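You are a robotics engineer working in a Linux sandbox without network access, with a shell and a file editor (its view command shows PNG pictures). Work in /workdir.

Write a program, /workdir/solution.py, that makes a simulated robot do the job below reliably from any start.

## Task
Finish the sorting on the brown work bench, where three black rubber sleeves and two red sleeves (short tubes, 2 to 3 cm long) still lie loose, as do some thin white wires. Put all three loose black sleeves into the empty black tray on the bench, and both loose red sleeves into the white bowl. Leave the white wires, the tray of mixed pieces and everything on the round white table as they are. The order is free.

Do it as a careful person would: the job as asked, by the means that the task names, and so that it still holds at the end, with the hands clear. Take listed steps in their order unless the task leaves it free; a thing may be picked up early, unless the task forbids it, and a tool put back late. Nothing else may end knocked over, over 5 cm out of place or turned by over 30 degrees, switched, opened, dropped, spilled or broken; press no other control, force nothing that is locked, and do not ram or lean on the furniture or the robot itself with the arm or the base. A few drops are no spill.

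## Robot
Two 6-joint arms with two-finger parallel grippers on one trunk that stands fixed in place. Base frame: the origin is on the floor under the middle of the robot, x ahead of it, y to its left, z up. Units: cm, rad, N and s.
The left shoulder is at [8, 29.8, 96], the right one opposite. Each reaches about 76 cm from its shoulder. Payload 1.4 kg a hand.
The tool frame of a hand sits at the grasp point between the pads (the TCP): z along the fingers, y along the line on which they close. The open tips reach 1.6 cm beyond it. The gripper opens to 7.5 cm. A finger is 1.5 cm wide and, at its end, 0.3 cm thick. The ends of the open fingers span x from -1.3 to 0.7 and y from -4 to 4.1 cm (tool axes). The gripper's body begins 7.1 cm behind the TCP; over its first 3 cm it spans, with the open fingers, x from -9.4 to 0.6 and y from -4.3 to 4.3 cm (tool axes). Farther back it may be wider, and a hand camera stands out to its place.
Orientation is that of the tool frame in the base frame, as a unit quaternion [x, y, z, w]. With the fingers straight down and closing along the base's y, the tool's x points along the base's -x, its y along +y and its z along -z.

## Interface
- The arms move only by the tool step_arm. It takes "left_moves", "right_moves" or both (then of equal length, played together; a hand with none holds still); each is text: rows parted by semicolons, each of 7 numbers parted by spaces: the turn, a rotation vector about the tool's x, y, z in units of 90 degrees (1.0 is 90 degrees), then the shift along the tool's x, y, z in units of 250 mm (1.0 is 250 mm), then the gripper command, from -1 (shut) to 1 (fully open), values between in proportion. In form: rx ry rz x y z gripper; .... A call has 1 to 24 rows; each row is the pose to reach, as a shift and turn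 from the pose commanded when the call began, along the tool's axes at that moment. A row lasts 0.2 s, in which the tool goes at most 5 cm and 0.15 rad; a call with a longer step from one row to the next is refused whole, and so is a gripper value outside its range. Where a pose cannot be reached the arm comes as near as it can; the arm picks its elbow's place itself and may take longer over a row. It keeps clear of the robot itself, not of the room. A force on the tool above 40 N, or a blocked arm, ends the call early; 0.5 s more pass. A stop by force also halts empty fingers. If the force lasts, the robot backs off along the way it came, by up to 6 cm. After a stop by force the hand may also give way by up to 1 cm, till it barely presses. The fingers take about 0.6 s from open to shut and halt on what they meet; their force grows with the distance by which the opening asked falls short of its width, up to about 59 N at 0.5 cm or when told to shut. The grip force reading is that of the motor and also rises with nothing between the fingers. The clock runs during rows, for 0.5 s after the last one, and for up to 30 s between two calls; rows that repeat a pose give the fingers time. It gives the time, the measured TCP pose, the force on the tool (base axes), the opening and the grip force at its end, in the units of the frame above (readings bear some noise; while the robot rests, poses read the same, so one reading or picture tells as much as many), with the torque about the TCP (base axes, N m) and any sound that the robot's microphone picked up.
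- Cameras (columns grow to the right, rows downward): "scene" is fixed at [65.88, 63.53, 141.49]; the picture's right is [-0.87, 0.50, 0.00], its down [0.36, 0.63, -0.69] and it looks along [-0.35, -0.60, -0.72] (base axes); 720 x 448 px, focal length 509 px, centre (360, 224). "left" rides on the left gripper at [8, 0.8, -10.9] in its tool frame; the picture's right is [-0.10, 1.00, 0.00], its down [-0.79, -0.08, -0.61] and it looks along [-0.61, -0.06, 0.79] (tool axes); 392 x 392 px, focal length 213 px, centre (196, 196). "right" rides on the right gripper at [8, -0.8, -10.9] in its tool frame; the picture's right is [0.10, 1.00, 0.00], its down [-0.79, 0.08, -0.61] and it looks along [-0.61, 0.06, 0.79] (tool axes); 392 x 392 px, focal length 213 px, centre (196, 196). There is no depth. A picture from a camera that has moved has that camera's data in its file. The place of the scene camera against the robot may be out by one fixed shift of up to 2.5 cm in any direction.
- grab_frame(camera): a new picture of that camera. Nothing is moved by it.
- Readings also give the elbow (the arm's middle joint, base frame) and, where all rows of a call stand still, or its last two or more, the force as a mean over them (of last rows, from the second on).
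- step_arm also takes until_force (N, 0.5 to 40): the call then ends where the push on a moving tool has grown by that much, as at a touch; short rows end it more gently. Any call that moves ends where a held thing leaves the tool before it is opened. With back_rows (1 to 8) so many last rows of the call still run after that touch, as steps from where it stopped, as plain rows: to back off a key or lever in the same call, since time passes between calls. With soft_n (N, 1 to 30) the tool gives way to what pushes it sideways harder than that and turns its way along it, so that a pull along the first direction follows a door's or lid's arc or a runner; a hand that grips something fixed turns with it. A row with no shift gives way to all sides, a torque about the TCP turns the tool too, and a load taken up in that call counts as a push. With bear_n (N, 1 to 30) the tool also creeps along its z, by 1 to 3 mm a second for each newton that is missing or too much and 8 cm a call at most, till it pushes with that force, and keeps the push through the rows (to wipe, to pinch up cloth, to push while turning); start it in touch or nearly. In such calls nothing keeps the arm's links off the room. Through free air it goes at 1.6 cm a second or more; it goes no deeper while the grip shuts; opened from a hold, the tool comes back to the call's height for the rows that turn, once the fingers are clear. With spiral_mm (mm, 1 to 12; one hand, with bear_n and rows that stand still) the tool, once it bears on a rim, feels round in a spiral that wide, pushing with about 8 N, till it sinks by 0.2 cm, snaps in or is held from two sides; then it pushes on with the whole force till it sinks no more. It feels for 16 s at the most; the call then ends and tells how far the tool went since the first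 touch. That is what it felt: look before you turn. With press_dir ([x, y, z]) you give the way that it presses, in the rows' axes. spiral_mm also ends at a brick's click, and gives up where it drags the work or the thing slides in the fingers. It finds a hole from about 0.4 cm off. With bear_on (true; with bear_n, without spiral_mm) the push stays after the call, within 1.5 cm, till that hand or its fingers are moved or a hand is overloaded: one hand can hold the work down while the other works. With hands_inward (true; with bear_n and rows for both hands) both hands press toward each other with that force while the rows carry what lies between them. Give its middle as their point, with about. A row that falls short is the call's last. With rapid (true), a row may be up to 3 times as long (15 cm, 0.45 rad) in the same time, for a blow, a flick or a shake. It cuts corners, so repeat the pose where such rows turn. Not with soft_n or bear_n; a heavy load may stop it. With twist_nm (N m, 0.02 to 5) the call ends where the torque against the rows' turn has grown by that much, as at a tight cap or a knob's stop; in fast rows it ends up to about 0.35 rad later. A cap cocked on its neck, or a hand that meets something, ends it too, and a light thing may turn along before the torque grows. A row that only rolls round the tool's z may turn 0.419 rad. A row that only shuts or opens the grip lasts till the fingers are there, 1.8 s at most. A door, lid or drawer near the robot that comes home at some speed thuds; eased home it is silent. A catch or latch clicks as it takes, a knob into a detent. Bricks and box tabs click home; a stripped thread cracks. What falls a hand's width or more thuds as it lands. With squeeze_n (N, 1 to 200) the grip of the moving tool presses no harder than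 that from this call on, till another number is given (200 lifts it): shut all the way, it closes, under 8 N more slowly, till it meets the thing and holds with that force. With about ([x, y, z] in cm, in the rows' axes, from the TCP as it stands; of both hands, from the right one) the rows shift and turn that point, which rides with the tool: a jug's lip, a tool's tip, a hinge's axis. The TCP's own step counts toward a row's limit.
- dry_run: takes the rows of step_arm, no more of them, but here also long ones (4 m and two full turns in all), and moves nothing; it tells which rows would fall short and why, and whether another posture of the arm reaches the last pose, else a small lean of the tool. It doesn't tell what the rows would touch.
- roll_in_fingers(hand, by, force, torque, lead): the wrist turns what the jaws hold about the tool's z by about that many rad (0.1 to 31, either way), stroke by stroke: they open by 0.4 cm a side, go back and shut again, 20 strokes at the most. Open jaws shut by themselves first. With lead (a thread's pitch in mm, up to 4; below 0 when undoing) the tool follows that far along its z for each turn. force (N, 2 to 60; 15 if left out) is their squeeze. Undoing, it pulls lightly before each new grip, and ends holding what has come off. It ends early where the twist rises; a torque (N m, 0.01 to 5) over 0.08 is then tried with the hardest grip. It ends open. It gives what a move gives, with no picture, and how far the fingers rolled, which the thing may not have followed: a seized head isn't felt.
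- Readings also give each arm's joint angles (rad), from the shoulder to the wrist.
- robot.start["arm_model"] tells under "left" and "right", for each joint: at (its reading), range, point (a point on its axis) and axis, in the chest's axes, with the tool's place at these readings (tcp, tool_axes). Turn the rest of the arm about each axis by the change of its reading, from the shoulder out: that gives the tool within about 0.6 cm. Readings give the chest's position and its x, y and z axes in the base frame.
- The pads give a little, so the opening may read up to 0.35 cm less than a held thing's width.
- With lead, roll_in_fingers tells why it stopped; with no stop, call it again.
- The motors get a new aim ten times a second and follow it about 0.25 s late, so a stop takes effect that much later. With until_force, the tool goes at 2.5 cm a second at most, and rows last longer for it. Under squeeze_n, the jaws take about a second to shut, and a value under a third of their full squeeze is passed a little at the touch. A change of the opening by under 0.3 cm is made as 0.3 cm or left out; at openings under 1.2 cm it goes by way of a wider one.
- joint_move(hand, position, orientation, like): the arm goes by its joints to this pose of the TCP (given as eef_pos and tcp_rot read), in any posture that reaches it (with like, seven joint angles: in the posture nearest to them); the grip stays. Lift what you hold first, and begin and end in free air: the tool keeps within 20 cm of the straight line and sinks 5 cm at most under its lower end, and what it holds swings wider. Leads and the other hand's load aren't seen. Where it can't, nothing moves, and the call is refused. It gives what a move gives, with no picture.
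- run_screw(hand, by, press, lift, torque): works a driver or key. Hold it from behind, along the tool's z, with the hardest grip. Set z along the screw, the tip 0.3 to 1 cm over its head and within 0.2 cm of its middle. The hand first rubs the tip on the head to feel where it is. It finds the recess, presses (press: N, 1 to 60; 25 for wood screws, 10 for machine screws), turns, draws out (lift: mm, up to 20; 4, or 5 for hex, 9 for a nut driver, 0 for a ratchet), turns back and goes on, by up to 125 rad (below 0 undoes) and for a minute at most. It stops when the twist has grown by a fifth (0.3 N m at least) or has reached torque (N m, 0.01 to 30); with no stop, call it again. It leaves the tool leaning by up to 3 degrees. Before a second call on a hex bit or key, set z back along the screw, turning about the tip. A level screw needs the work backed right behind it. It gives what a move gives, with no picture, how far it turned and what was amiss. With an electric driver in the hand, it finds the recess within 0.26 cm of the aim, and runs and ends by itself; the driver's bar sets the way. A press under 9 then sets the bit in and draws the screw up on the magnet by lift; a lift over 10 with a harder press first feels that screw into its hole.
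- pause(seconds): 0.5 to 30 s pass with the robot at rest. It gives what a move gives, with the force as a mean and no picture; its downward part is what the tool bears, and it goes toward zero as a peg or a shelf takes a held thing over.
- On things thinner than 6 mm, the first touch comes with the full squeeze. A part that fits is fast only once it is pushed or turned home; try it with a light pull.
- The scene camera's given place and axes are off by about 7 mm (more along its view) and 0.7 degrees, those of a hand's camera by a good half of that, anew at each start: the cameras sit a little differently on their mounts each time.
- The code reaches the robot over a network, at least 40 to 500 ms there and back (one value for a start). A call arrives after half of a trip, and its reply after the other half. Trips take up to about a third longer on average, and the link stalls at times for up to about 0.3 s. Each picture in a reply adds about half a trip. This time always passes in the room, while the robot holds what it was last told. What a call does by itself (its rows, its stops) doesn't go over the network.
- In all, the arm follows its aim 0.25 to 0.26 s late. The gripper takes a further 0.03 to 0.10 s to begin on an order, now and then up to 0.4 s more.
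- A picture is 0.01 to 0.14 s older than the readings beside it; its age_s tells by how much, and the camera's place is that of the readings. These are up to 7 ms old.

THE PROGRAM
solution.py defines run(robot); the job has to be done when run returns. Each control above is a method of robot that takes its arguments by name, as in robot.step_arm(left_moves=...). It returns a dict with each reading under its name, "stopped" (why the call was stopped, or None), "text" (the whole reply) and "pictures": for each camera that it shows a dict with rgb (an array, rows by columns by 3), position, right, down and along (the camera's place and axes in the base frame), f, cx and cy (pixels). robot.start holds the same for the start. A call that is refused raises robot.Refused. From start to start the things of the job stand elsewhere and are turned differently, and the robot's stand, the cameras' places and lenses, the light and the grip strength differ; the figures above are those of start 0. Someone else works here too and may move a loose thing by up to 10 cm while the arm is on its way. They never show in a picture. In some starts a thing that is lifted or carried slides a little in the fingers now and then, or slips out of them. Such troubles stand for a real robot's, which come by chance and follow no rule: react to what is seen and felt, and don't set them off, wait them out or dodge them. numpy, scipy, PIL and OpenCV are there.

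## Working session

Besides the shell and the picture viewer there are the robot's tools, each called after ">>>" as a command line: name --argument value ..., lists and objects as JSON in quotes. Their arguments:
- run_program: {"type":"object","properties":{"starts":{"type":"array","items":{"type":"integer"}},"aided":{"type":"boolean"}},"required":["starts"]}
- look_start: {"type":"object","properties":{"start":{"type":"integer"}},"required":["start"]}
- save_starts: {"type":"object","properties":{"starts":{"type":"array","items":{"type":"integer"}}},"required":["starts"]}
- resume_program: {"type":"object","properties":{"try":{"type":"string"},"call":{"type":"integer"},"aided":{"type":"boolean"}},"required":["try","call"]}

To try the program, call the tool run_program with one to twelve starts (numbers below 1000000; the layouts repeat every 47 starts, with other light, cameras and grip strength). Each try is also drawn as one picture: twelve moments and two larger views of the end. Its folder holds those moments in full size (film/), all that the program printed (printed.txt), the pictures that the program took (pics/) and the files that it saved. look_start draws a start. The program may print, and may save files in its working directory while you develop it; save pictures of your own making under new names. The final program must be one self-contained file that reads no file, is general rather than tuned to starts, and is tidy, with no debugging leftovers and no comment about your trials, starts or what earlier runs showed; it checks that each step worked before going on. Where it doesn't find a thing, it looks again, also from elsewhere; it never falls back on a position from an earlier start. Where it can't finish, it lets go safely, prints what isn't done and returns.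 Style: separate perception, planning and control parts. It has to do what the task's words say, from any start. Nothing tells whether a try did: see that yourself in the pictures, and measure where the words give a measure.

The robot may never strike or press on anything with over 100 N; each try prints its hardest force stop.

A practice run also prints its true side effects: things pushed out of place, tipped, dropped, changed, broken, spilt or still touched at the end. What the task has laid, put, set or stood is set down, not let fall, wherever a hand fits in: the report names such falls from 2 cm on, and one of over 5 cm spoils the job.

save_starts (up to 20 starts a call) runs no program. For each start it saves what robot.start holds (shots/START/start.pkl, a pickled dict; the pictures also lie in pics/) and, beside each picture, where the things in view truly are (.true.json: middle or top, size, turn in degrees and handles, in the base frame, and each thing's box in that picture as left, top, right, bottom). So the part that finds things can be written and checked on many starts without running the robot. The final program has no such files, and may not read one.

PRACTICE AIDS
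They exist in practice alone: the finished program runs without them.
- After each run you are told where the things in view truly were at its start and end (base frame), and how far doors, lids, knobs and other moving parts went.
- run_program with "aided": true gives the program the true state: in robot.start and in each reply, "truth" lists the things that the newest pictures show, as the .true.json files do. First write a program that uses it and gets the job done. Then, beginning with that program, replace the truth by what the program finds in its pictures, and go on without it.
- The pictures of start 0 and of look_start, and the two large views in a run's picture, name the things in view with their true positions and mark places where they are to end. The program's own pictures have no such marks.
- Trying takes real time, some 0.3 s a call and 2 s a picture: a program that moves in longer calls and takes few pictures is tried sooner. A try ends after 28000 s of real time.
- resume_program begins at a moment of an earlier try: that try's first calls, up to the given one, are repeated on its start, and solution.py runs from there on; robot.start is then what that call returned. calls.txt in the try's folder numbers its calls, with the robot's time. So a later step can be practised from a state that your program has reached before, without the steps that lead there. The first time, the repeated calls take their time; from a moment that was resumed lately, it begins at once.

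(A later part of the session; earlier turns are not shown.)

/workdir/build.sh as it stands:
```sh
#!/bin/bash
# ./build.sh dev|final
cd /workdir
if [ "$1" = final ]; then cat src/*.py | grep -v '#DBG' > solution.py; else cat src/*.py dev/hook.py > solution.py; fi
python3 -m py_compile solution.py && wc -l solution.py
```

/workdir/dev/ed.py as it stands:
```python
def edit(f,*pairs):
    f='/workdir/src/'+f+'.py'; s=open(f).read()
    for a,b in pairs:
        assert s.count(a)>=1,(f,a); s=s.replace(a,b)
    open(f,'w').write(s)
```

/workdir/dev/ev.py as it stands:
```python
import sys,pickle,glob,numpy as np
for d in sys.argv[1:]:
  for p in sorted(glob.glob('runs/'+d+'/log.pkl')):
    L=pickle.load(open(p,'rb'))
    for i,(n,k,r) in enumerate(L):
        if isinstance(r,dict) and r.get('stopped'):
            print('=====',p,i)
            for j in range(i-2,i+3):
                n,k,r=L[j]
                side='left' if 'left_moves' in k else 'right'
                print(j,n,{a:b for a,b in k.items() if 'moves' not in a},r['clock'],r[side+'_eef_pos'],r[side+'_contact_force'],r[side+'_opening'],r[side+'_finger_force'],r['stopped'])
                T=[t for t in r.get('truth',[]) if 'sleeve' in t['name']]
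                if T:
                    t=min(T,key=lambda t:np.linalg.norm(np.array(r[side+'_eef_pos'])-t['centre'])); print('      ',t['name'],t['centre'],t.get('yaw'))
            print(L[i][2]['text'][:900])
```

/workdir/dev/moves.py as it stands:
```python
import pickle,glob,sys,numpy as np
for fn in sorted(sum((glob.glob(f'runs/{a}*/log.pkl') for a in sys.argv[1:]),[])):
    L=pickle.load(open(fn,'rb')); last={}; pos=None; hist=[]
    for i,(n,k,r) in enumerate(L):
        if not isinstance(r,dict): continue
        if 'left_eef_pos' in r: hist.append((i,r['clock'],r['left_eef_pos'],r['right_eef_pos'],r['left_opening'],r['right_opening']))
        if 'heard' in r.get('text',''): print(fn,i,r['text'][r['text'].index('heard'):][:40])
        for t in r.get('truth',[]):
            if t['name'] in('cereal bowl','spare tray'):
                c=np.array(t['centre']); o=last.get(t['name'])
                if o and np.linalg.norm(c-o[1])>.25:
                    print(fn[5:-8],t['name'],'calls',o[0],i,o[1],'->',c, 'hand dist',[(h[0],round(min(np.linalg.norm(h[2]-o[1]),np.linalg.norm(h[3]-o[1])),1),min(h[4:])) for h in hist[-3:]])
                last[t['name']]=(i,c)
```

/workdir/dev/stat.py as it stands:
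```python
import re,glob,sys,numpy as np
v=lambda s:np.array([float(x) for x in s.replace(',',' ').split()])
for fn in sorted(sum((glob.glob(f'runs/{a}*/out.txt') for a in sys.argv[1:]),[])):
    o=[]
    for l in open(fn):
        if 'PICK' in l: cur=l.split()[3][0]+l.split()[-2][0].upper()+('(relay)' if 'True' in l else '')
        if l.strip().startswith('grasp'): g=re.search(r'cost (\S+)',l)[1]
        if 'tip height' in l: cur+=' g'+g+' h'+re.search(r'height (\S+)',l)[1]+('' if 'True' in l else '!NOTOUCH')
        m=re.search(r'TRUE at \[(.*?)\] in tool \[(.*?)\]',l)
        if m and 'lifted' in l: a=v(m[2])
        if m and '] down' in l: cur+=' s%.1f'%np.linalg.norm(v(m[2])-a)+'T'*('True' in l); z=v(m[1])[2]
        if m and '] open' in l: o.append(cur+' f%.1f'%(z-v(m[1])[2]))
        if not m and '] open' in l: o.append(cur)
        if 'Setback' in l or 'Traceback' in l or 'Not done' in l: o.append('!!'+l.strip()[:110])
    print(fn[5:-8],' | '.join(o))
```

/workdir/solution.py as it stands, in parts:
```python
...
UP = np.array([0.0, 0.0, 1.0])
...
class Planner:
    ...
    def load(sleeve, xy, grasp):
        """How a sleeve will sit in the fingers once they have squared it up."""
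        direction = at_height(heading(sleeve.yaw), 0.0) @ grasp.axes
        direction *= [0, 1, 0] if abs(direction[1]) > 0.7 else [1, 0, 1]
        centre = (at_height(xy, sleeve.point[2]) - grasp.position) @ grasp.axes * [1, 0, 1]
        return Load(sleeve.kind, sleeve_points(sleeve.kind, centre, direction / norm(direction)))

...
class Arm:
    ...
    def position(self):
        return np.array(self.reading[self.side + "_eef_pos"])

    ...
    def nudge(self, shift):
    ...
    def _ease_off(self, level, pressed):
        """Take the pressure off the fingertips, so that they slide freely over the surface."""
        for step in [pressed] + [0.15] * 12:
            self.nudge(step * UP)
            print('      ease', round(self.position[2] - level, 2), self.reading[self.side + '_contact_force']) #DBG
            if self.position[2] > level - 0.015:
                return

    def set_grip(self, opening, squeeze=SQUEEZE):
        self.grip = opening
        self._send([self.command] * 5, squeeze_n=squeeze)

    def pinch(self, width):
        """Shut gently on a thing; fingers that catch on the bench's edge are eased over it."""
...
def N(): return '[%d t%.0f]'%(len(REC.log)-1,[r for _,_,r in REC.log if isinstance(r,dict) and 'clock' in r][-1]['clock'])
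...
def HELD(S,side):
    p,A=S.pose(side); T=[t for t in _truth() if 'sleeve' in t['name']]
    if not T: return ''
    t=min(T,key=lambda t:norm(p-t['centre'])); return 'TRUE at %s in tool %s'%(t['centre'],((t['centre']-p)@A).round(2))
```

>>> run_program --starts '[141,143,145,147,149,151,153,155,157,159,162,163]' --aided true

```text
start 141: the program ran to its end; ended at 411 s after 250 calls; force stops 0; side effects: none; picture: runs/022_start141/film.png
truly, at the start (base frame, cm): black sleeve middle [36.2, 12.7, 72.6], turned 50.0 degrees; spare tray middle [53.5, 3.3, 74.7], turned -10.0 degrees; black sleeve middle [36.4, -0.9, 72.6], turned -117.0 degrees; black sleeve middle [44.8, -15.2, 72.6], turned 177.0 degrees; red sleeve middle [37.4, 33.0, 72.4], turned 14.0 degrees; cereal bowl middle [58.3, 23.8, 75.4], turned 177.0 degrees; red sleeve middle [49.1, 38.7, 72.4], turned -154.0 degrees; white wire middle [39.0, 16.7, 72.1], turned 0.0 degrees; white wire middle [43.0, -18.8, 72.1], turned -30.0 degrees; white wire middle [53.0, -16.8, 72.1], turned -90.0 degrees
truly, at the end (base frame, cm): black sleeve middle [51.8, 6.1, 73.0], turned 37.0 degrees; spare tray middle [52.8, 4.0, 74.7], turned -10.0 degrees; black sleeve middle [50.5, 2.4, 73.0], turned -105.0 degrees; black sleeve middle [55.8, 3.0, 73.0], turned -163.0 degrees; red sleeve middle [57.7, 23.8, 73.2], turned 9.0 degrees; cereal bowl middle [58.3, 23.8, 75.4], turned 177.0 degrees; red sleeve middle [60.2, 23.9, 73.2], turned -171.0 degrees; white wire middle [39.0, 16.7, 72.1], turned 0.0 degrees; white wire middle [43.0, -18.8, 72.1], turned -30.0 degrees; white wire middle [53.0, -16.8, 72.1], turned -90.0 degrees

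start 143: the program ran to its end; ended at 486 s after 248 calls; force stops 0; side effects: none; picture: runs/022_start143/film.png
truly, at the start (base frame, cm): black sleeve middle [43.8, -18.0, 72.6], turned 23.0 degrees; spare tray middle [64.4, -18.9, 74.7], turned 115.0 degrees; black sleeve middle [35.9, -19.9, 72.6], turned 135.0 degrees; black sleeve middle [40.5, -38.4, 72.6], turned -62.0 degrees; red sleeve middle [43.1, 20.1, 72.4], turned 10.0 degrees; cereal bowl middle [63.1, 8.8, 75.4], turned 129.0 degrees; red sleeve middle [49.7, 10.3, 72.4], turned 159.0 degrees; white wire middle [46.2, -35.0, 72.1], turned -30.0 degrees; white wire middle [42.2, 0.5, 72.1], turned 0.0 degrees; white wire middle [56.2, -33.0, 72.1], turned -90.0 degrees
truly, at the end (base frame, cm): black sleeve middle [62.0, -17.4, 73.0], turned 13.0 degrees; spare tray middle [64.4, -18.9, 74.7], turned 115.0 degrees; black sleeve middle [64.2, -22.4, 73.0], turned 109.0 degrees; black sleeve middle [66.2, -17.5, 73.0], turned -59.0 degrees; red sleeve middle [63.0, 8.9, 73.2], turned -19.0 degrees; cereal bowl middle [63.1, 8.8, 75.4], turned 129.0 degrees; red sleeve middle [63.3, 6.5, 73.2], turned -137.0 degrees; white wire middle [46.2, -35.0, 72.1], turned -30.0 degrees; white wire middle [56.2, -33.0, 72.1], turned -90.0 degrees

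start 145: the program ran to its end; ended at 406 s after 244 calls; force stops 0; side effects: none; picture: runs/022_start145/film.png
truly, at the start (base frame, cm): black sleeve middle [42.5, -4.0, 72.6], turned -88.0 degrees; spare tray middle [69.3, -14.1, 74.7], turned 66.0 degrees; black sleeve middle [54.4, -7.3, 72.6], turned -5.0 degrees; black sleeve middle [37.9, -2.6, 72.6], turned 103.0 degrees; red sleeve middle [45.5, 25.9, 72.4], turned 66.0 degrees; cereal bowl middle [54.1, 10.6, 75.4], turned -1.0 degrees; red sleeve middle [39.7, 17.9, 72.4], turned 121.0 degrees; white wire middle [44.5, -25.0, 72.1], turned -30.0 degrees; white wire middle [40.5, 10.5, 72.1], turned 0.0 degrees
truly, at the end (base frame, cm): black sleeve middle [71.4, -16.5, 73.0], turned -100.0 degrees; spare tray middle [69.3, -14.4, 74.7], turned 66.0 degrees; black sleeve middle [71.6, -12.2, 73.0], turned -25.0 degrees; black sleeve middle [67.8, -12.5, 73.0], turned -30.0 degrees; red sleeve middle [56.0, 9.8, 73.2], turned 20.0 degrees; cereal bowl middle [54.1, 10.6, 75.4], turned -1.0 degrees; red sleeve middle [53.2, 10.9, 73.2], turned 141.0 degrees; white wire middle [44.5, -25.0, 72.1], turned -30.0 degrees; white wire middle [40.5, 10.5, 72.1], turned 0.0 degrees; white wire middle [54.5, -23.0, 72.1], turned -90.0 degrees

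start 147: the program ran to its end; ended at 395 s after 245 calls; force stops 0; side effects: none; picture: runs/022_start147/film.png
truly, at the start (base frame, cm): black sleeve middle [35.2, -4.3, 72.6], turned -1.0 degrees; spare tray middle [63.0, -0.5, 74.7], turned 103.0 degrees; black sleeve middle [41.8, 2.4, 72.6], turned 143.0 degrees; black sleeve middle [36.9, -12.7, 72.6], turned 177.0 degrees; red sleeve middle [39.8, 38.8, 72.4], turned -16.0 degrees; cereal bowl middle [59.8, 22.0, 75.4], turned -154.0 degrees; red sleeve middle [40.4, 19.5, 72.4], turned -76.0 degrees; white wire middle [39.0, 16.7, 72.1], turned 0.0 degrees; white wire middle [43.0, -18.8, 72.1], turned -30.0 degrees; white wire middle [53.0, -16.8, 72.1], turned -90.0 degrees
truly, at the end (base frame, cm): black sleeve middle [61.3, -3.3, 73.0], turned 5.0 degrees; spare tray middle [63.0, -0.5, 74.7], turned 103.0 degrees; black sleeve middle [64.4, -3.2, 73.0], turned 94.0 degrees; black sleeve middle [60.7, 0.1, 73.0], turned -170.0 degrees; red sleeve middle [59.6, 20.8, 73.2], turned -50.0 degrees; cereal bowl middle [59.8, 22.0, 75.4], turned -154.0 degrees; red sleeve middle [61.3, 21.8, 73.2], turned -52.0 degrees; white wire middle [39.0, 16.7, 72.1], turned 0.0 degrees; white wire middle [43.0, -18.8, 72.1], turned -30.0 degrees; white wire middle [53.0, -16.8, 72.1], turned -90.0 degrees

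start 149: the program ran to its end; ended at 402 s after 244 calls; force stops 0; side effects: none; picture: runs/022_start149/film.png
truly, at the start (base frame, cm): black sleeve middle [33.4, 5.1, 72.6], turned -173.0 degrees; spare tray middle [65.7, -9.8, 74.7], turned -109.0 degrees; black sleeve middle [50.4, -2.2, 72.6], turned 164.0 degrees; black sleeve middle [35.3, -21.6, 72.6], turned -102.0 degrees; red sleeve middle [53.7, 27.6, 72.4], turned -20.0 degrees; cereal bowl middle [64.8, 11.6, 75.4], turned -109.0 degrees; red sleeve middle [50.8, 22.1, 72.4], turned -38.0 degrees; white wire middle [39.4, 15.5, 72.1], turned 0.0 degrees; white wire middle [43.4, -20.0, 72.1], turned -30.0 degrees
truly, at the end (base frame, cm): black sleeve middle [63.1, -9.2, 73.0], turned 160.0 degrees; spare tray middle [65.6, -10.0, 74.7], turned -109.0 degrees; black sleeve middle [66.3, -5.7, 73.0], turned 134.0 degrees; black sleeve middle [65.5, -12.9, 73.0], turned -95.0 degrees; red sleeve middle [67.1, 11.6, 73.2], turned -34.0 degrees; cereal bowl middle [64.8, 11.6, 75.4], turned -109.0 degrees; red sleeve middle [64.9, 11.6, 73.2], turned -14.0 degrees; white wire middle [39.4, 15.5, 72.1], turned 0.0 degrees; white wire middle [43.4, -20.0, 72.1], turned -30.0 degrees; kitchen scale middle [40.0, -72.0, 80.9], turned -90.0 degrees; white wire middle [53.4, -18.0, 72.1], turned -90.0 degrees

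start 151: the program ran to its end; ended at 466 s after 261 calls; force stops 0; side effects: none; picture: runs/022_start151/film.png
truly, at the start (base frame, cm): black sleeve middle [44.8, -3.4, 72.6], turned 21.0 degrees; spare tray middle [71.8, -7.4, 74.7], turned 119.0 degrees; black sleeve middle [53.7, -4.5, 72.6], turned -70.0 degrees; black sleeve middle [40.7, -7.8, 72.6], turned 139.0 degrees; red sleeve middle [45.1, 6.2, 72.4], turned 121.0 degrees; cereal bowl middle [73.0, 13.5, 75.4], turned 86.0 degrees; red sleeve middle [67.0, 25.0, 72.4], turned -5.0 degrees; white wire middle [52.3, -25.0, 72.1], turned -30.0 degrees; white wire middle [48.3, 10.5, 72.1], turned 0.0 degrees; white wire middle [62.3, -23.0, 72.1], turned -90.0 degrees
truly, at the end (base frame, cm): black sleeve middle [73.0, -9.3, 73.0], turned 15.0 degrees; spare tray middle [71.8, -7.3, 74.7], turned 119.0 degrees; black sleeve middle [72.0, -5.9, 73.0], turned 15.0 degrees; black sleeve middle [69.2, -5.0, 73.0], turned -156.0 degrees; red sleeve middle [75.2, 12.8, 73.2], turned 168.0 degrees; cereal bowl middle [73.0, 13.5, 75.4], turned 86.0 degrees; red sleeve middle [73.2, 14.0, 73.2], turned -9.0 degrees; white wire middle [52.3, -25.0, 72.1], turned -30.0 degrees; white wire middle [48.3, 10.5, 72.1], turned 0.0 degrees

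start 153: the program ran to its end; ended at 506 s after 253 calls; force stops 0; side effects: none; picture: runs/022_start153/film.png
truly, at the start (base frame, cm): black sleeve middle [39.3, 14.1, 72.6], turned -165.0 degrees; spare tray middle [71.2, -2.1, 74.7], turned 70.0 degrees; black sleeve middle [46.1, -1.6, 72.6], turned 73.0 degrees; black sleeve middle [42.7, -17.6, 72.6], turned -69.0 degrees; red sleeve middle [49.7, 29.2, 72.4], turned 140.0 degrees; cereal bowl middle [62.3, 18.8, 75.4], turned -7.0 degrees; red sleeve middle [57.9, 29.3, 72.4], turned -174.0 degrees; white wire middle [44.0, 17.4, 72.1], turned 0.0 degrees; white wire middle [48.0, -18.1, 72.1], turned -30.0 degrees; white wire middle [58.0, -16.1, 72.1], turned -90.0 degrees
truly, at the end (base frame, cm): black sleeve middle [68.7, -0.1, 73.0], turned 167.0 degrees; spare tray middle [71.2, -2.1, 74.7], turned 70.0 degrees; black sleeve middle [72.6, -4.6, 73.0], turned 74.0 degrees; black sleeve middle [71.6, -1.9, 73.0], turned -155.0 degrees; red sleeve middle [62.0, 18.9, 73.2], turned 129.0 degrees; cereal bowl middle [62.3, 18.8, 75.4], turned -7.0 degrees; red sleeve middle [61.3, 16.8, 73.2], turned -129.0 degrees; white wire middle [44.0, 17.4, 72.1], turned 0.0 degrees; white wire middle [48.0, -18.1, 72.1], turned -30.0 degrees

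start 155: the program ran to its end; ended at 460 s after 251 calls; force stops 1, the hardest at 40 N; side effects: none; picture: runs/022_start155/film.png
truly, at the start (base frame, cm): black sleeve middle [40.0, 8.2, 72.6], turned 177.0 degrees; spare tray middle [69.4, -12.7, 74.7], turned -27.0 degrees; black sleeve middle [46.7, 0.1, 72.6], turned 173.0 degrees; black sleeve middle [47.8, -10.0, 72.6], turned 66.0 degrees; red sleeve middle [49.8, 36.9, 72.4], turned -42.0 degrees; cereal bowl middle [71.6, 17.3, 75.4], turned -61.0 degrees; red sleeve middle [59.5, 31.4, 72.4], turned -118.0 degrees; white wire middle [44.0, 14.4, 72.1], turned 0.0 degrees; white wire middle [48.0, -21.1, 72.1], turned -30.0 degrees
truly, at the end (base frame, cm): black sleeve middle [67.5, -13.6, 73.0], turned 148.0 degrees; spare tray middle [69.4, -12.8, 74.7], turned -27.0 degrees; black sleeve middle [68.2, -9.6, 73.0], turned 159.0 degrees; black sleeve middle [70.5, -16.2, 73.0], turned 62.0 degrees; red sleeve middle [73.8, 16.8, 73.2], turned -8.0 degrees; cereal bowl middle [71.6, 17.3, 75.4], turned -61.0 degrees; red sleeve middle [71.7, 17.8, 73.2], turned -177.0 degrees; white wire middle [48.0, -21.1, 72.1], turned -30.0 degrees; white wire middle [44.0, 14.4, 72.1], turned 0.0 degrees

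start 157: the program ran to its end; ended at 421 s after 252 calls; force stops 0; side effects: none; picture: runs/022_start157/film.png
truly, at the start (base frame, cm): black sleeve middle [44.8, 0.2, 72.6], turned 69.0 degrees; spare tray middle [72.1, -16.6, 74.7], turned -1.0 degrees; black sleeve middle [46.1, -8.4, 72.6], turned -47.0 degrees; black sleeve middle [59.0, -21.0, 72.6], turned -169.0 degrees; red sleeve middle [38.0, 14.2, 72.4], turned 159.0 degrees; cereal bowl middle [62.5, 7.5, 75.4], turned 10.0 degrees; red sleeve middle [58.7, 26.8, 72.4], turned 28.0 degrees; white wire middle [44.0, 6.4, 72.1], turned 0.0 degrees; white wire middle [48.0, -29.1, 72.1], turned -30.0 degrees; white wire middle [58.0, -27.1, 72.1], turned -90.0 degrees
truly, at the end (base frame, cm): black sleeve middle [70.9, -12.8, 73.0], turned -3.0 degrees; spare tray middle [72.1, -16.6, 74.7], turned -1.0 degrees; black sleeve middle [71.6, -17.2, 73.0], turned -13.0 degrees; black sleeve middle [71.7, -20.1, 73.0], turned 170.0 degrees; red sleeve middle [63.1, 9.7, 73.2], turned 167.0 degrees; cereal bowl middle [62.5, 7.5, 75.4], turned 10.0 degrees; red sleeve middle [62.8, 6.0, 73.2], turned 15.0 degrees; white wire middle [48.0, -29.1, 72.1], turned -30.0 degrees; white wire middle [58.0, -27.1, 72.1], turned -90.0 degrees; white wire middle [44.0, 6.4, 72.1], turned 0.0 degrees

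start 159: the program ran to its end; ended at 486 s after 252 calls; force stops 0; side effects: none; picture: runs/022_start159/film.png
truly, at the start (base frame, cm): black sleeve middle [54.9, 16.8, 72.6], turned 13.0 degrees; spare tray middle [73.8, -3.5, 74.7], turned 4.0 degrees; black sleeve middle [38.8, -12.5, 72.6], turned 83.0 degrees; black sleeve middle [52.9, -17.1, 72.6], turned -20.0 degrees; red sleeve middle [56.5, 22.3, 72.4], turned 68.0 degrees; cereal bowl middle [69.4, 18.4, 75.4], turned 57.0 degrees; red sleeve middle [47.7, 40.4, 72.4], turned -13.0 degrees; white wire middle [44.0, 14.2, 72.1], turned 0.0 degrees; white wire middle [48.0, -21.3, 72.1], turned -30.0 degrees; white wire middle [58.0, -19.3, 72.1], turned -90.0 degrees
truly, at the end (base frame, cm): black sleeve middle [71.1, -1.0, 73.0], turned -9.0 degrees; spare tray middle [73.8, -3.5, 74.7], turned 4.0 degrees; black sleeve middle [72.9, -5.7, 73.0], turned -11.0 degrees; black sleeve middle [73.1, -8.1, 73.0], turned -11.0 degrees; red sleeve middle [70.5, 17.9, 73.2], turned -11.0 degrees; cereal bowl middle [69.4, 18.4, 75.4], turned 57.0 degrees; red sleeve middle [68.8, 16.9, 73.2], turned 3.0 degrees; white wire middle [48.0, -21.3, 72.1], turned -30.0 degrees; white wire middle [44.0, 14.2, 72.1], turned 0.0 degrees

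start 162: the program ran to its end; ended at 465 s after 249 calls; force stops 1, the hardest at 40 N; side effects: none; picture: runs/022_start162/film.png
truly, at the start (base frame, cm): black sleeve middle [51.5, 3.9, 72.6], turned -121.0 degrees; spare tray middle [69.9, -5.1, 74.7], turned 58.0 degrees; black sleeve middle [48.4, -14.4, 72.6], turned -73.0 degrees; black sleeve middle [38.1, -13.9, 72.6], turned 172.0 degrees; red sleeve middle [38.7, 21.9, 72.4], turned -68.0 degrees; cereal bowl middle [63.0, 28.5, 75.4], turned 33.0 degrees; red sleeve middle [48.5, 25.4, 72.4], turned -106.0 degrees; white wire middle [44.0, 15.4, 72.1], turned 0.0 degrees; white wire middle [48.0, -20.1, 72.1], turned -30.0 degrees; white wire middle [58.0, -18.1, 72.1], turned -90.0 degrees
truly, at the end (base frame, cm): black sleeve middle [68.8, -3.7, 73.0], turned -135.0 degrees; spare tray middle [69.8, -4.9, 74.7], turned 58.0 degrees; black sleeve middle [71.3, -6.4, 73.0], turned -121.0 degrees; black sleeve middle [70.9, -1.1, 73.0], turned 126.0 degrees; red sleeve middle [61.4, 26.1, 73.2], turned -32.0 degrees; cereal bowl middle [63.0, 28.5, 75.4], turned 33.0 degrees; red sleeve middle [64.4, 28.5, 73.2], turned -47.0 degrees; white wire middle [44.0, 15.4, 72.1], turned 0.0 degrees; white wire middle [48.0, -20.1, 72.1], turned -30.0 degrees

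start 163: the program ran to its end; ended at 378 s after 253 calls; force stops 0; side effects: none; picture: runs/022_start163/film.png
truly, at the start (base frame, cm): black sleeve middle [45.9, 1.1, 72.6], turned 90.0 degrees; spare tray middle [66.3, -3.2, 74.7], turned -107.0 degrees; black sleeve middle [38.5, 4.4, 72.6], turned 27.0 degrees; black sleeve middle [44.9, -12.2, 72.6], turned -126.0 degrees; red sleeve middle [41.6, 36.2, 72.4], turned -25.0 degrees; cereal bowl middle [67.7, 20.4, 75.4], turned 92.0 degrees; red sleeve middle [42.9, 26.0, 72.4], turned -134.0 degrees; white wire middle [44.0, 16.6, 72.1], turned 0.0 degrees; white wire middle [48.0, -18.9, 72.1], turned -30.0 degrees
truly, at the end (base frame, cm): black sleeve middle [67.2, -6.1, 73.0], turned 66.0 degrees; spare tray middle [66.2, -3.2, 74.7], turned -108.0 degrees; black sleeve middle [64.1, -0.7, 73.0], turned -17.0 degrees; black sleeve middle [67.0, -2.3, 73.0], turned -72.0 degrees; red sleeve middle [69.1, 20.5, 73.2], turned -10.0 degrees; cereal bowl middle [67.7, 20.4, 75.4], turned 92.0 degrees; red sleeve middle [66.9, 19.9, 73.2], turned 158.0 degrees; white wire middle [44.0, 16.6, 72.1], turned 0.0 degrees; white wire middle [48.0, -18.9, 72.1], turned -30.0 degrees
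```

```bash
cd /workdir; python3 dev/stat.py 022; python3 dev/moves.py 022; python3 dev/ev.py '022_*' | grep -v "^left\|^right\|^clock" | cut -c1-170
```

```text
022_start141 bR g0.0 h0.24 s0.2 f0.5 | bR g0.2 h0.14 s0.4 f0.2 | bR g0.1 h-0.13 s0.3 f0.6 | rL g0.1 h0.23 s0.4 f0.2 | rL g0.1 h-0.02 s0.4 f0.3
022_start143 bR g0.1 h0.21 s0.4 f0.5 | bR g0.1 h-0.00 s0.4 f0.6 | bR g0.1 h0.04 s0.5 f0.7 | rL g0.1 h0.34 s0.6 f0.8 | rL g0.2 h0.08 s0.3 f0.5
022_start145 bR g0.0 h0.29 s0.3 f0.6 | bR g0.1 h0.21 s0.4 f0.6 | bR g0.2 h0.07 s0.2 f0.8 | rL g0.1 h0.14 s0.2 f0.1 | rL g0.1 h-0.01 s0.2 f0.8
022_start147 bR g0.0 h0.21 s0.5 f0.9 | bR g0.1 h0.08 s0.6 f1.0 | bR g0.1 h0.13 s0.4 f0.9 | rL g0.1 h0.08 s0.4 f0.5 | rL g0.6 h0.05 s0.4 f0.6
022_start149 bR g0.0 h0.21 s0.6 f0.5 | bR g0.1 h-0.08 s0.5 f0.3 | rL g0.1 h0.01 s0.2 f0.7 | rL g0.0 h0.06 s0.3 f1.1 | bR g0.1 h0.14 s0.4 f1.0
022_start151 bR g0.3 h-0.03 s0.7 f1.2 | bR g0.0 h0.27 s0.7 f1.5 | bR g0.1 h0.20 s0.6 f0.8 | rL g0.0 h-0.07 s0.9 f1.8 | rL g0.7 h-0.19 s0.6 f0.8
022_start153 bR g0.2 h0.23 s0.9 f0.8 | rL g0.1 h-0.06 s0.4 f0.5 | bR g0.1 h0.11 s1.1 f1.0 | bR g0.7 h0.17 s1.0 f1.2 | rL g1.7 h-0.02 s0.3 f0.3
022_start155 bR g0.1 h0.26 s0.4 f0.6 | bR g0.0 h0.10 s0.4 f0.7 | bR g0.1 h0.17 s0.4 f0.7 | rL g0.0 h0.13 s0.5 f1.2 | rL g0.4 h0.06 s0.4 f1.0
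022_start157 bR g0.0 h0.26 s0.7 f1.0 | bR g0.0 h0.06 s0.8 f1.1 | bR g0.4 h-0.09 s0.5 f0.5 | rL g0.1 h0.51 s0.4 f0.5 | rL g0.2 h0.03 s0.3 f0.3
022_start159 rL g0.0 h0.20 s0.3 f0.9 | rL g0.0 h0.19 s0.4 f0.8 | bL g0.2 h0.11 s0.5 f2.6 | bR g0.1 h0.20 s0.7 f2.2 | bR g0.1 h-0.13 s0.5 f2.8
022_start162 bR g0.1 h0.04 s0.7 f0.7 | bR g0.1 h0.10 s0.8 f1.2 | rL g0.1 h0.50 s0.4 f0.4 | rL g0.1 h0.13 s0.4 f0.7 | bR g0.4 h0.12 s0.7 f0.5
022_start163 bR g0.1 h0.15 s0.5 f0.9 | bR g0.1 h-0.01 s0.7 f0.8 | bR g0.0 h0.02 s0.5 f1.2 | rL g0.1 h0.28 s0.5 f0.8 | rL g0.1 h0.12 s0.4 f0.9
022_start141 spare tray calls 66 67 [53.5  3.3 74.7] -> [53.1  3.4 74.7] hand dist [(65, np.float64(3.2), 0.68), (66, np.float64(3.3), 0.68), (67, np.float64(3.2), 2.26)]
022_start141 spare tray calls 107 108 [53.2  3.4 74.7] -> [52.8  4.  74.7] hand dist [(106, np.float64(3.1), 0.68), (107, np.float64(3.1), 0.68), (108, np.float64(3.2), 2.28)]
022_start145 spare tray calls 106 107 [ 69.3 -14.1  74.7] -> [ 69.3 -14.4  74.7] hand dist [(105, np.float64(3.4), 0.68), (106, np.float64(3.4), 0.68), (107, np.float64(3.4), 2.29)]
022_start149 spare tray calls 105 106 [65.8 -9.8 74.7] -> [ 65.6 -10.   74.7] hand dist [(104, np.float64(4.0), 0.68), (105, np.float64(3.9), 0.68), (106, np.float64(4.2), 2.29)]
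===== runs/022_start155/log.pkl 96
94 step_arm {} 175.8 [47.59, -10.02, 73.53] [-4.6, -1.8, 6.5] 2.94 0.6 None
       black sleeve [47.8, -10.0, 72.6] 66.0
95 step_arm {} 176.9 [47.6, -10.01, 73.6] [-1.2, -0.1, 2.9] 2.94 0.1 None
       black sleeve [47.8, -10.0, 72.6] 66.0
96 step_arm {'squeeze_n': 6} 179.6 [47.51, -9.91, 73.75] [2.3, 2.4, 0.9] 0.66 43.3 stopped in row 3 (right hand): the force on the tool passed its limit at 40 N (the read
       black sleeve [47.6, -10.0, 72.6] 62.0
97 step_arm {'squeeze_n': 16} 181.4 [47.51, -9.91, 73.75] [2.3, 1.6, -0.4] 0.66 43.2 None
       black sleeve [47.6, -10.0, 72.6] 62.0
98 step_arm {} 183.8 [47.06, -10.18, 82.03] [0.8, 1.1, -1.6] 0.66 43.6 None
       black sleeve [47.1, -10.3, 80.8] 62.0
chest position: [-0.0, 0.01, 96.02]
chest axes: [[1.0, 0.0, 0.0], [0.0, 1.0, 0.0], [0.0, 0.0, 1.0]]
stops so far: 1, the hardest at 40 N
stopped in ro
===== runs/022_start162/log.pkl 54
52 step_arm {} 101.4 [48.08, -13.59, 73.61] [-4.3, -1.9, 8.1] 2.86 0.9 None
       black sleeve [48.4, -14.4, 72.6] -73.0
53 step_arm {} 102.5 [48.09, -13.58, 73.75] [-0.3, -0.4, 3.5] 2.84 0.0 None
       black sleeve [48.4, -14.4, 72.6] -73.0
54 step_arm {'squeeze_n': 6} 105.1 [47.98, -13.56, 74.14] [1.5, -0.3, 1.8] 0.66 46.9 stopped in row 4 (right hand): the force on the tool passed its limit at 40 N (the re
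       black sleeve [48.2, -14.1, 73.0] -76.0
55 step_arm {'squeeze_n': 16} 106.9 [47.98, -13.57, 74.12] [0.3, 0.7, 1.7] 0.66 46.1 None
       black sleeve [48.2, -14.1, 73.0] -76.0
56 step_arm {} 109.2 [47.44, -13.88, 82.02] [0.3, 0.0, -2.9] 0.66 46.2 None
       black sleeve [47.7, -14.3, 80.7] -75.0
chest position: [-0.01, -0.0, 96.01]
chest axes: [[1.0, 0.0, 0.0], [0.0, 1.0, 0.0], [0.0, 0.0, 1.0]]
stops so far: 1, the hardest at 40 N
stopped 
```

```bash
cd /workdir && rm -rf dev/src_022 && cp -r src dev/src_022 && python3 - <<'E'
import sys; sys.path.insert(0,'dev')
from ed import edit
edit('d_control',
('''        with contextlib.suppress(Setback):
            self.set_grip(0, self.FIRST_SQUEEZE)
        for _ in range(4):
''','''        for _ in range(4):
            with contextlib.suppress(Setback):
                self.set_grip(0.72 * width, self.FIRST_SQUEEZE)
'''),
('''                self.set_grip(0)
                return
            self._ease_off(self.position[2] + 0.08, 0.15)
            self.set_grip(0, self.FIRST_SQUEEZE)
''','''                return
            self._ease_off(self.position[2] + 0.08, 0.15)
'''))
edit('e_task',
('''        arm.pinch(1.2)
''','''        arm.pinch(1.2)
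        arm.set_grip(0)
'''),
('''        arm.pinch(self.load.width)
''','''        arm.pinch(self.load.width)
        arm.nudge(0.8 * UP)
        print('  ', N(), 'eased', arm.opening, arm.reading[side + '_finger_force'], HELD(self, side)) #DBG
        arm.set_grip(0)
'''))
E
./build.sh dev; sed -n '/def pinch/,/blocked/p' solution.py
```

```text
1646 solution.py
    def pinch(self, width):
        """Shut gently on a thing; fingers that catch on the bench's edge are eased over it."""
        opening = self.grip
        for _ in range(4):
            with contextlib.suppress(Setback):
                self.set_grip(0.72 * width, self.FIRST_SQUEEZE)
            print('   pinch', self.opening, self.reading[self.side + '_finger_force']) #DBG
            if self.opening < width + 0.25:
                return
            self._ease_off(self.position[2] + 0.08, 0.15)
        self.set_grip(opening)
        raise Setback("the fingers are blocked")
```

>>> run_program --starts '[155,162,142,144,146,148,150,152,154,156,158,160]' --aided true

```text
start 155: the program ran to its end; ended at 483 s after 258 calls; force stops 0; side effects: none; picture: runs/023_start155/film.png
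truly, at the start (base frame, cm): black sleeve middle [40.0, 8.2, 72.6], turned 177.0 degrees; spare tray middle [69.4, -12.7, 74.7], turned -27.0 degrees; black sleeve middle [46.7, 0.1, 72.6], turned 173.0 degrees; black sleeve middle [47.8, -10.0, 72.6], turned 66.0 degrees; red sleeve middle [49.8, 36.9, 72.4], turned -42.0 degrees; cereal bowl middle [71.6, 17.3, 75.4], turned -61.0 degrees; red sleeve middle [59.5, 31.4, 72.4], turned -118.0 degrees; white wire middle [44.0, 14.4, 72.1], turned 0.0 degrees; white wire middle [48.0, -21.1, 72.1], turned -30.0 degrees
truly, at the end (base frame, cm): black sleeve middle [70.8, -10.0, 73.0], turned 154.0 degrees; spare tray middle [69.3, -12.4, 74.7], turned -27.0 degrees; black sleeve middle [66.9, -10.4, 73.0], turned 155.0 degrees; black sleeve middle [70.6, -15.5, 73.0], turned 57.0 degrees; red sleeve middle [73.7, 16.4, 73.2], turned -11.0 degrees; cereal bowl middle [71.6, 17.3, 75.4], turned -61.0 degrees; red sleeve middle [71.8, 17.5, 73.2], turned 177.0 degrees; white wire middle [48.0, -21.1, 72.1], turned -30.0 degrees; white wire middle [44.0, 14.4, 72.1], turned 0.0 degrees

start 162: the program ran to its end; ended at 480 s after 253 calls; force stops 0; side effects: none; picture: runs/023_start162/film.png
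truly, at the start (base frame, cm): black sleeve middle [51.5, 3.9, 72.6], turned -121.0 degrees; spare tray middle [69.9, -5.1, 74.7], turned 58.0 degrees; black sleeve middle [48.4, -14.4, 72.6], turned -73.0 degrees; black sleeve middle [38.1, -13.9, 72.6], turned 172.0 degrees; red sleeve middle [38.7, 21.9, 72.4], turned -68.0 degrees; cereal bowl middle [63.0, 28.5, 75.4], turned 33.0 degrees; red sleeve middle [48.5, 25.4, 72.4], turned -106.0 degrees; white wire middle [44.0, 15.4, 72.1], turned 0.0 degrees; white wire middle [48.0, -20.1, 72.1], turned -30.0 degrees; white wire middle [58.0, -18.1, 72.1], turned -90.0 degrees
truly, at the end (base frame, cm): black sleeve middle [72.9, -5.3, 73.0], turned -118.0 degrees; spare tray middle [69.7, -4.8, 74.7], turned 58.0 degrees; black sleeve middle [69.0, -1.2, 73.0], turned -27.0 degrees; black sleeve middle [70.1, -6.2, 73.0], turned -97.0 degrees; red sleeve middle [62.5, 27.9, 73.2], turned -41.0 degrees; cereal bowl middle [63.0, 28.5, 75.4], turned 33.0 degrees; red sleeve middle [64.7, 28.7, 73.2], turned -44.0 degrees; white wire middle [44.0, 15.4, 72.1], turned 0.0 degrees; white wire middle [48.0, -20.1, 72.1], turned -30.0 degrees

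start 142: the program ran to its end; ended at 426 s after 262 calls; force stops 0; side effects: none; picture: runs/023_start142/film.png
truly, at the start (base frame, cm): black sleeve middle [35.5, 10.0, 72.6], turned -55.0 degrees; spare tray middle [59.5, -0.1, 74.7], turned 3.0 degrees; black sleeve middle [42.7, -11.0, 72.6], turned 37.0 degrees; black sleeve middle [36.6, -20.3, 72.6], turned -123.0 degrees; red sleeve middle [53.0, 29.8, 72.4], turned -176.0 degrees; cereal bowl middle [67.5, 24.1, 75.4], turned -22.0 degrees; red sleeve middle [41.2, 36.1, 72.4], turned -45.0 degrees; white wire middle [39.0, 18.3, 72.1], turned 0.0 degrees; white wire middle [43.0, -17.2, 72.1], turned -30.0 degrees; white wire middle [53.0, -15.2, 72.1], turned -90.0 degrees
truly, at the end (base frame, cm): black sleeve middle [59.0, 3.4, 73.0], turned -38.0 degrees; spare tray middle [59.5, -0.1, 74.7], turned 3.0 degrees; black sleeve middle [57.5, -1.2, 73.0], turned 14.0 degrees; black sleeve middle [60.7, -2.4, 73.0], turned -80.0 degrees; red sleeve middle [69.8, 23.9, 73.6], turned 175.0 degrees; cereal bowl middle [67.5, 24.1, 75.4], turned -22.0 degrees; red sleeve middle [67.9, 24.1, 73.2], turned -6.0 degrees; white wire middle [39.0, 18.3, 72.1], turned 0.0 degrees; white wire middle [43.0, -17.2, 72.1], turned -30.0 degrees; white wire middle [53.0, -15.2, 72.1], turned -90.0 degrees

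start 144: the program ran to its end; ended at 535 s after 276 calls; force stops 0; side effects: none; picture: runs/023_start144/film.png
truly, at the start (base frame, cm): black sleeve middle [43.5, -21.4, 72.6], turned -36.0 degrees; spare tray middle [64.3, -34.1, 74.7], turned -11.0 degrees; black sleeve middle [39.2, -30.5, 72.6], turned -80.0 degrees; black sleeve middle [44.2, -26.1, 72.6], turned -156.0 degrees; red sleeve middle [43.3, 10.7, 72.4], turned 128.0 degrees; cereal bowl middle [55.7, -9.5, 75.4], turned 171.0 degrees; red sleeve middle [44.7, -2.3, 72.4], turned 93.0 degrees; white wire middle [43.0, -46.7, 72.1], turned -30.0 degrees; white wire middle [39.0, -11.2, 72.1], turned 0.0 degrees
truly, at the end (base frame, cm): black sleeve middle [62.3, -33.3, 73.0], turned -44.0 degrees; spare tray middle [64.2, -34.4, 74.7], turned -11.0 degrees; black sleeve middle [65.6, -36.4, 73.0], turned -86.0 degrees; black sleeve middle [61.1, -36.2, 73.0], turned 174.0 degrees; red sleeve middle [60.4, -15.7, 73.2], turned 111.0 degrees; cereal bowl middle [58.6, -14.9, 75.4], turned 171.0 degrees; red sleeve middle [58.6, -14.9, 73.2], turned 58.0 degrees; white wire middle [43.0, -46.7, 72.1], turned -30.0 degrees; white wire middle [39.0, -11.2, 72.1], turned 0.0 degrees
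truly, parts that move: spray bottle trigger turns from 0 (shut) to 20 (open) degrees: -0 at the start, -0 to -0 on the way, -0 at the end

start 146: the program ran to its end; ended at 404 s after 254 calls; force stops 0; side effects: none; picture: runs/023_start146/film.png
truly, at the start (base frame, cm): black sleeve middle [39.2, -14.3, 72.6], turned -33.0 degrees; spare tray middle [62.8, -29.7, 74.7], turned 89.0 degrees; black sleeve middle [32.7, -28.3, 72.6], turned 102.0 degrees; black sleeve middle [35.4, -38.2, 72.6], turned -135.0 degrees; red sleeve middle [33.5, 11.0, 72.4], turned 76.0 degrees; cereal bowl middle [61.3, -6.1, 75.4], turned -115.0 degrees; red sleeve middle [38.7, 4.3, 72.4], turned 143.0 degrees; white wire middle [39.0, -8.3, 72.1], turned 0.0 degrees; white wire middle [43.0, -43.8, 72.1], turned -30.0 degrees; white wire middle [53.0, -41.8, 72.1], turned -90.0 degrees
truly, at the end (base frame, cm): black sleeve middle [61.1, -26.3, 73.0], turned -67.0 degrees; spare tray middle [62.8, -29.7, 74.7], turned 89.0 degrees; black sleeve middle [65.2, -28.1, 73.0], turned 82.0 degrees; black sleeve middle [60.7, -32.7, 73.0], turned -113.0 degrees; red sleeve middle [61.1, -6.0, 73.2], turned 25.0 degrees; cereal bowl middle [61.3, -6.1, 75.4], turned -115.0 degrees; red sleeve middle [63.5, -5.5, 73.2], turned 158.0 degrees; white wire middle [43.0, -43.8, 72.1], turned -30.0 degrees; white wire middle [53.0, -41.8, 72.1], turned -90.0 degrees; white wire middle [39.0, -8.3, 72.1], turned 0.0 degrees

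start 148: the program ran to its end; ended at 468 s after 278 calls; force stops 0; side effects: none; picture: runs/023_start148/film.png
truly, at the start (base frame, cm): black sleeve middle [43.2, 17.6, 72.6], turned 124.0 degrees; spare tray middle [71.1, -8.4, 74.7], turned -35.0 degrees; black sleeve middle [49.2, -4.8, 72.6], turned -118.0 degrees; black sleeve middle [50.0, -18.4, 72.6], turned -88.0 degrees; red sleeve middle [46.5, 28.7, 72.4], turned -89.0 degrees; cereal bowl middle [60.2, 20.3, 75.4], turned 126.0 degrees; red sleeve middle [60.1, 38.1, 72.4], turned -100.0 degrees; white wire middle [44.0, 13.2, 72.1], turned 0.0 degrees; white wire middle [48.0, -22.3, 72.1], turned -30.0 degrees; white wire middle [58.0, -20.3, 72.1], turned -90.0 degrees
truly, at the end (base frame, cm): black sleeve middle [72.8, -10.3, 73.0], turned 47.0 degrees; spare tray middle [71.1, -8.4, 74.7], turned -35.0 degrees; black sleeve middle [71.7, -6.0, 73.0], turned 176.0 degrees; black sleeve middle [70.8, -9.5, 73.0], turned 37.0 degrees; red sleeve middle [60.1, 20.4, 73.2], turned -55.0 degrees; cereal bowl middle [60.2, 20.3, 75.4], turned 126.0 degrees; red sleeve middle [62.2, 19.7, 73.2], turned -28.0 degrees; white wire middle [48.0, -22.3, 72.1], turned -30.0 degrees; white wire middle [44.0, 13.2, 72.1], turned 0.0 degrees

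start 150: the program ran to its end; ended at 375 s after 253 calls; force stops 0; side effects: none; picture: runs/023_start150/film.png
truly, at the start (base frame, cm): black sleeve middle [45.9, -7.7, 72.6], turned 1.0 degrees; spare tray middle [66.9, -27.4, 74.7], turned -144.0 degrees; black sleeve middle [49.2, -18.7, 72.6], turned -9.0 degrees; black sleeve middle [40.8, -29.4, 72.6], turned -141.0 degrees; red sleeve middle [51.2, 11.7, 72.4], turned 116.0 degrees; cereal bowl middle [62.3, 1.6, 75.4], turned -87.0 degrees; red sleeve middle [49.5, 4.9, 72.4], turned 130.0 degrees; white wire middle [39.0, -7.7, 72.1], turned 0.0 degrees; white wire middle [43.0, -43.2, 72.1], turned -30.0 degrees; white wire middle [53.0, -41.2, 72.1], turned -90.0 degrees
truly, at the end (base frame, cm): black sleeve middle [67.4, -22.8, 73.0], turned -37.0 degrees; spare tray middle [66.8, -27.2, 74.7], turned -144.0 degrees; black sleeve middle [65.1, -25.4, 73.0], turned -13.0 degrees; black sleeve middle [65.1, -29.4, 73.0], turned -144.0 degrees; red sleeve middle [61.9, 2.1, 73.2], turned 152.0 degrees; cereal bowl middle [62.3, 1.6, 75.4], turned -87.0 degrees; red sleeve middle [63.8, 0.4, 73.2], turned 152.0 degrees; white wire middle [39.0, -7.7, 72.1], turned 0.0 degrees

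start 152: the program ran to its end; ended at 386 s after 253 calls; force stops 1, the hardest at 40 N; side effects: none; picture: runs/023_start152/film.png
truly, at the start (base frame, cm): black sleeve middle [55.0, -6.9, 72.6], turned -160.0 degrees; spare tray middle [68.5, -7.1, 74.7], turned -166.0 degrees; black sleeve middle [44.4, -1.1, 72.6], turned -13.0 degrees; black sleeve middle [55.7, -21.1, 72.6], turned 167.0 degrees; red sleeve middle [60.2, 8.0, 72.4], turned 94.0 degrees; cereal bowl middle [62.0, 26.2, 75.4], turned -74.0 degrees; red sleeve middle [44.7, 26.0, 72.4], turned -84.0 degrees; white wire middle [49.0, 10.3, 72.1], turned 0.0 degrees; white wire middle [53.0, -25.2, 72.1], turned -30.0 degrees; white wire middle [63.0, -23.2, 72.1], turned -90.0 degrees
truly, at the end (base frame, cm): black sleeve middle [68.2, -5.8, 73.0], turned -172.0 degrees; spare tray middle [68.6, -7.1, 74.7], turned -166.0 degrees; black sleeve middle [68.3, -10.5, 73.0], turned 15.0 degrees; black sleeve middle [69.6, -8.5, 73.0], turned -159.0 degrees; red sleeve middle [62.0, 27.9, 73.2], turned 112.0 degrees; cereal bowl middle [62.0, 26.2, 75.4], turned -74.0 degrees; red sleeve middle [60.3, 25.3, 73.2], turned -34.0 degrees; white wire middle [53.0, -25.2, 72.1], turned -30.0 degrees; white wire middle [49.0, 10.3, 72.1], turned 0.0 degrees

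start 154: the program ran to its end; ended at 541 s after 256 calls; force stops 0; side effects: none; picture: runs/023_start154/film.png
truly, at the start (base frame, cm): black sleeve middle [50.4, -2.2, 72.6], turned -148.0 degrees; spare tray middle [80.3, -15.8, 74.7], turned 173.0 degrees; black sleeve middle [59.4, -22.9, 72.6], turned 34.0 degrees; black sleeve middle [41.6, -19.8, 72.6], turned -156.0 degrees; red sleeve middle [48.0, 18.5, 72.4], turned -51.0 degrees; cereal bowl middle [70.9, 4.8, 75.4], turned -61.0 degrees; red sleeve middle [49.5, 23.6, 72.4], turned -178.0 degrees; white wire middle [54.1, 5.5, 72.1], turned 0.0 degrees
truly, at the end (base frame, cm): black sleeve middle [79.4, -14.0, 73.0], turned -172.0 degrees; spare tray middle [80.2, -15.8, 74.7], turned 173.0 degrees; black sleeve middle [77.5, -20.3, 73.0], turned -17.0 degrees; black sleeve middle [77.9, -17.4, 73.0], turned -169.0 degrees; red sleeve middle [72.9, 4.1, 73.2], turned -25.0 degrees; cereal bowl middle [70.9, 4.8, 75.4], turned -61.0 degrees; red sleeve middle [72.6, 5.1, 73.2], turned 162.0 degrees; white wire middle [58.1, -30.0, 72.1], turned -30.0 degrees

start 156: the program ran to its end; ended at 447 s after 295 calls; force stops 0; side effects: none; picture: runs/023_start156/film.png
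truly, at the start (base frame, cm): black sleeve middle [35.3, -12.1, 72.6], turned 16.0 degrees; spare tray middle [65.9, -20.4, 74.7], turned 129.0 degrees; black sleeve middle [49.2, -10.9, 72.6], turned 164.0 degrees; black sleeve middle [33.8, -19.2, 72.6], turned 29.0 degrees; red sleeve middle [46.0, -1.2, 72.4], turned -155.0 degrees; cereal bowl middle [61.3, 3.7, 75.4], turned -136.0 degrees; red sleeve middle [44.7, 31.0, 72.4], turned -140.0 degrees; white wire middle [39.0, 1.7, 72.1], turned 0.0 degrees; white wire middle [43.0, -33.8, 72.1], turned -30.0 degrees; white wire middle [53.0, -31.8, 72.1], turned -90.0 degrees
truly, at the end (base frame, cm): black sleeve middle [66.8, -22.0, 73.0], turned 30.0 degrees; spare tray middle [66.1, -20.4, 74.7], turned 128.0 degrees; black sleeve middle [65.6, -17.3, 73.0], turned 124.0 degrees; black sleeve middle [63.7, -19.8, 73.0], turned 11.0 degrees; red sleeve middle [68.0, 7.5, 73.2], turned 133.0 degrees; cereal bowl middle [65.7, 7.6, 75.4], turned -135.0 degrees; red sleeve middle [66.5, 7.3, 73.2], turned 160.0 degrees; white wire middle [43.0, -33.8, 72.1], turned -30.0 degrees; white wire middle [53.0, -31.8, 72.1], turned -90.0 degrees

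start 158: the program ran to its end; ended at 469 s after 259 calls; force stops 0; side effects: none; picture: runs/023_start158/film.png
truly, at the start (base frame, cm): black sleeve middle [30.8, 1.7, 72.6], turned -180.0 degrees; spare tray middle [68.8, -6.9, 74.7], turned 2.0 degrees; black sleeve middle [42.9, -8.9, 72.6], turned 163.0 degrees; black sleeve middle [37.0, -27.8, 72.6], turned 49.0 degrees; red sleeve middle [40.5, 25.7, 72.4], turned -174.0 degrees; cereal bowl middle [49.9, 13.2, 75.4], turned -83.0 degrees; red sleeve middle [50.5, 26.6, 72.4], turned -34.0 degrees; white wire middle [38.3, 10.5, 72.1], turned 0.0 degrees; white wire middle [42.3, -25.0, 72.1], turned -30.0 degrees; white wire middle [52.3, -23.0, 72.1], turned -90.0 degrees; white wire middle [62.2, 21.9, 72.1], turned -17.0 degrees; white wire middle [61.9, 23.5, 72.1], turned -6.0 degrees
truly, at the end (base frame, cm): black sleeve middle [67.4, -4.2, 73.0], turned 177.0 degrees; spare tray middle [68.8, -6.9, 74.7], turned 2.0 degrees; black sleeve middle [67.6, -9.3, 73.0], turned 176.0 degrees; black sleeve middle [73.0, -9.2, 73.0], turned 100.0 degrees; red sleeve middle [55.4, 17.0, 73.2], turned -180.0 degrees; cereal bowl middle [55.4, 17.0, 75.4], turned -81.0 degrees; red sleeve middle [55.0, 19.2, 73.2], turned -81.0 degrees; white wire middle [42.3, -25.0, 72.1], turned -30.0 degrees; white wire middle [38.3, 10.5, 72.1], turned 0.0 degrees; white wire middle [52.3, -23.0, 72.1], turned -90.0 degrees; mix tray middle [51.0, 60.0, 74.7], turned -86.0 degrees
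truly, parts that move: spray bottle trigger turns from 0 (shut) to 20 (open) degrees: -0 at the start, -0 to -0 on the way, -0 at the end

start 160: the program ran to its end; ended at 633 s after 343 calls; force stops 0; side effects: none; picture: runs/023_start160/film.png
truly, at the start (base frame, cm): black sleeve middle [56.0, -5.8, 72.6], turned -74.0 degrees; spare tray middle [72.2, -20.7, 74.7], turned -178.0 degrees; black sleeve middle [50.2, -16.6, 72.6], turned 139.0 degrees; black sleeve middle [45.6, -24.6, 72.6], turned -108.0 degrees; red sleeve middle [42.2, -1.5, 72.4], turned -37.0 degrees; cereal bowl middle [70.8, 3.4, 75.4], turned 138.0 degrees; red sleeve middle [42.7, 9.1, 72.4], turned 7.0 degrees; white wire middle [49.8, 0.5, 72.1], turned 0.0 degrees; white wire middle [53.8, -35.0, 72.1], turned -30.0 degrees
truly, at the end (base frame, cm): black sleeve middle [74.1, -18.7, 73.0], turned 26.0 degrees; spare tray middle [72.2, -20.7, 74.7], turned -178.0 degrees; black sleeve middle [72.3, -22.6, 73.0], turned 7.0 degrees; black sleeve middle [73.0, -15.9, 73.0], turned -166.0 degrees; red sleeve middle [71.7, 1.9, 73.2], turned 10.0 degrees; cereal bowl middle [70.8, 3.4, 75.4], turned 138.0 degrees; red sleeve middle [72.1, 3.0, 73.2], turned -15.0 degrees; white wire middle [53.8, -35.0, 72.1], turned -30.0 degrees
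```

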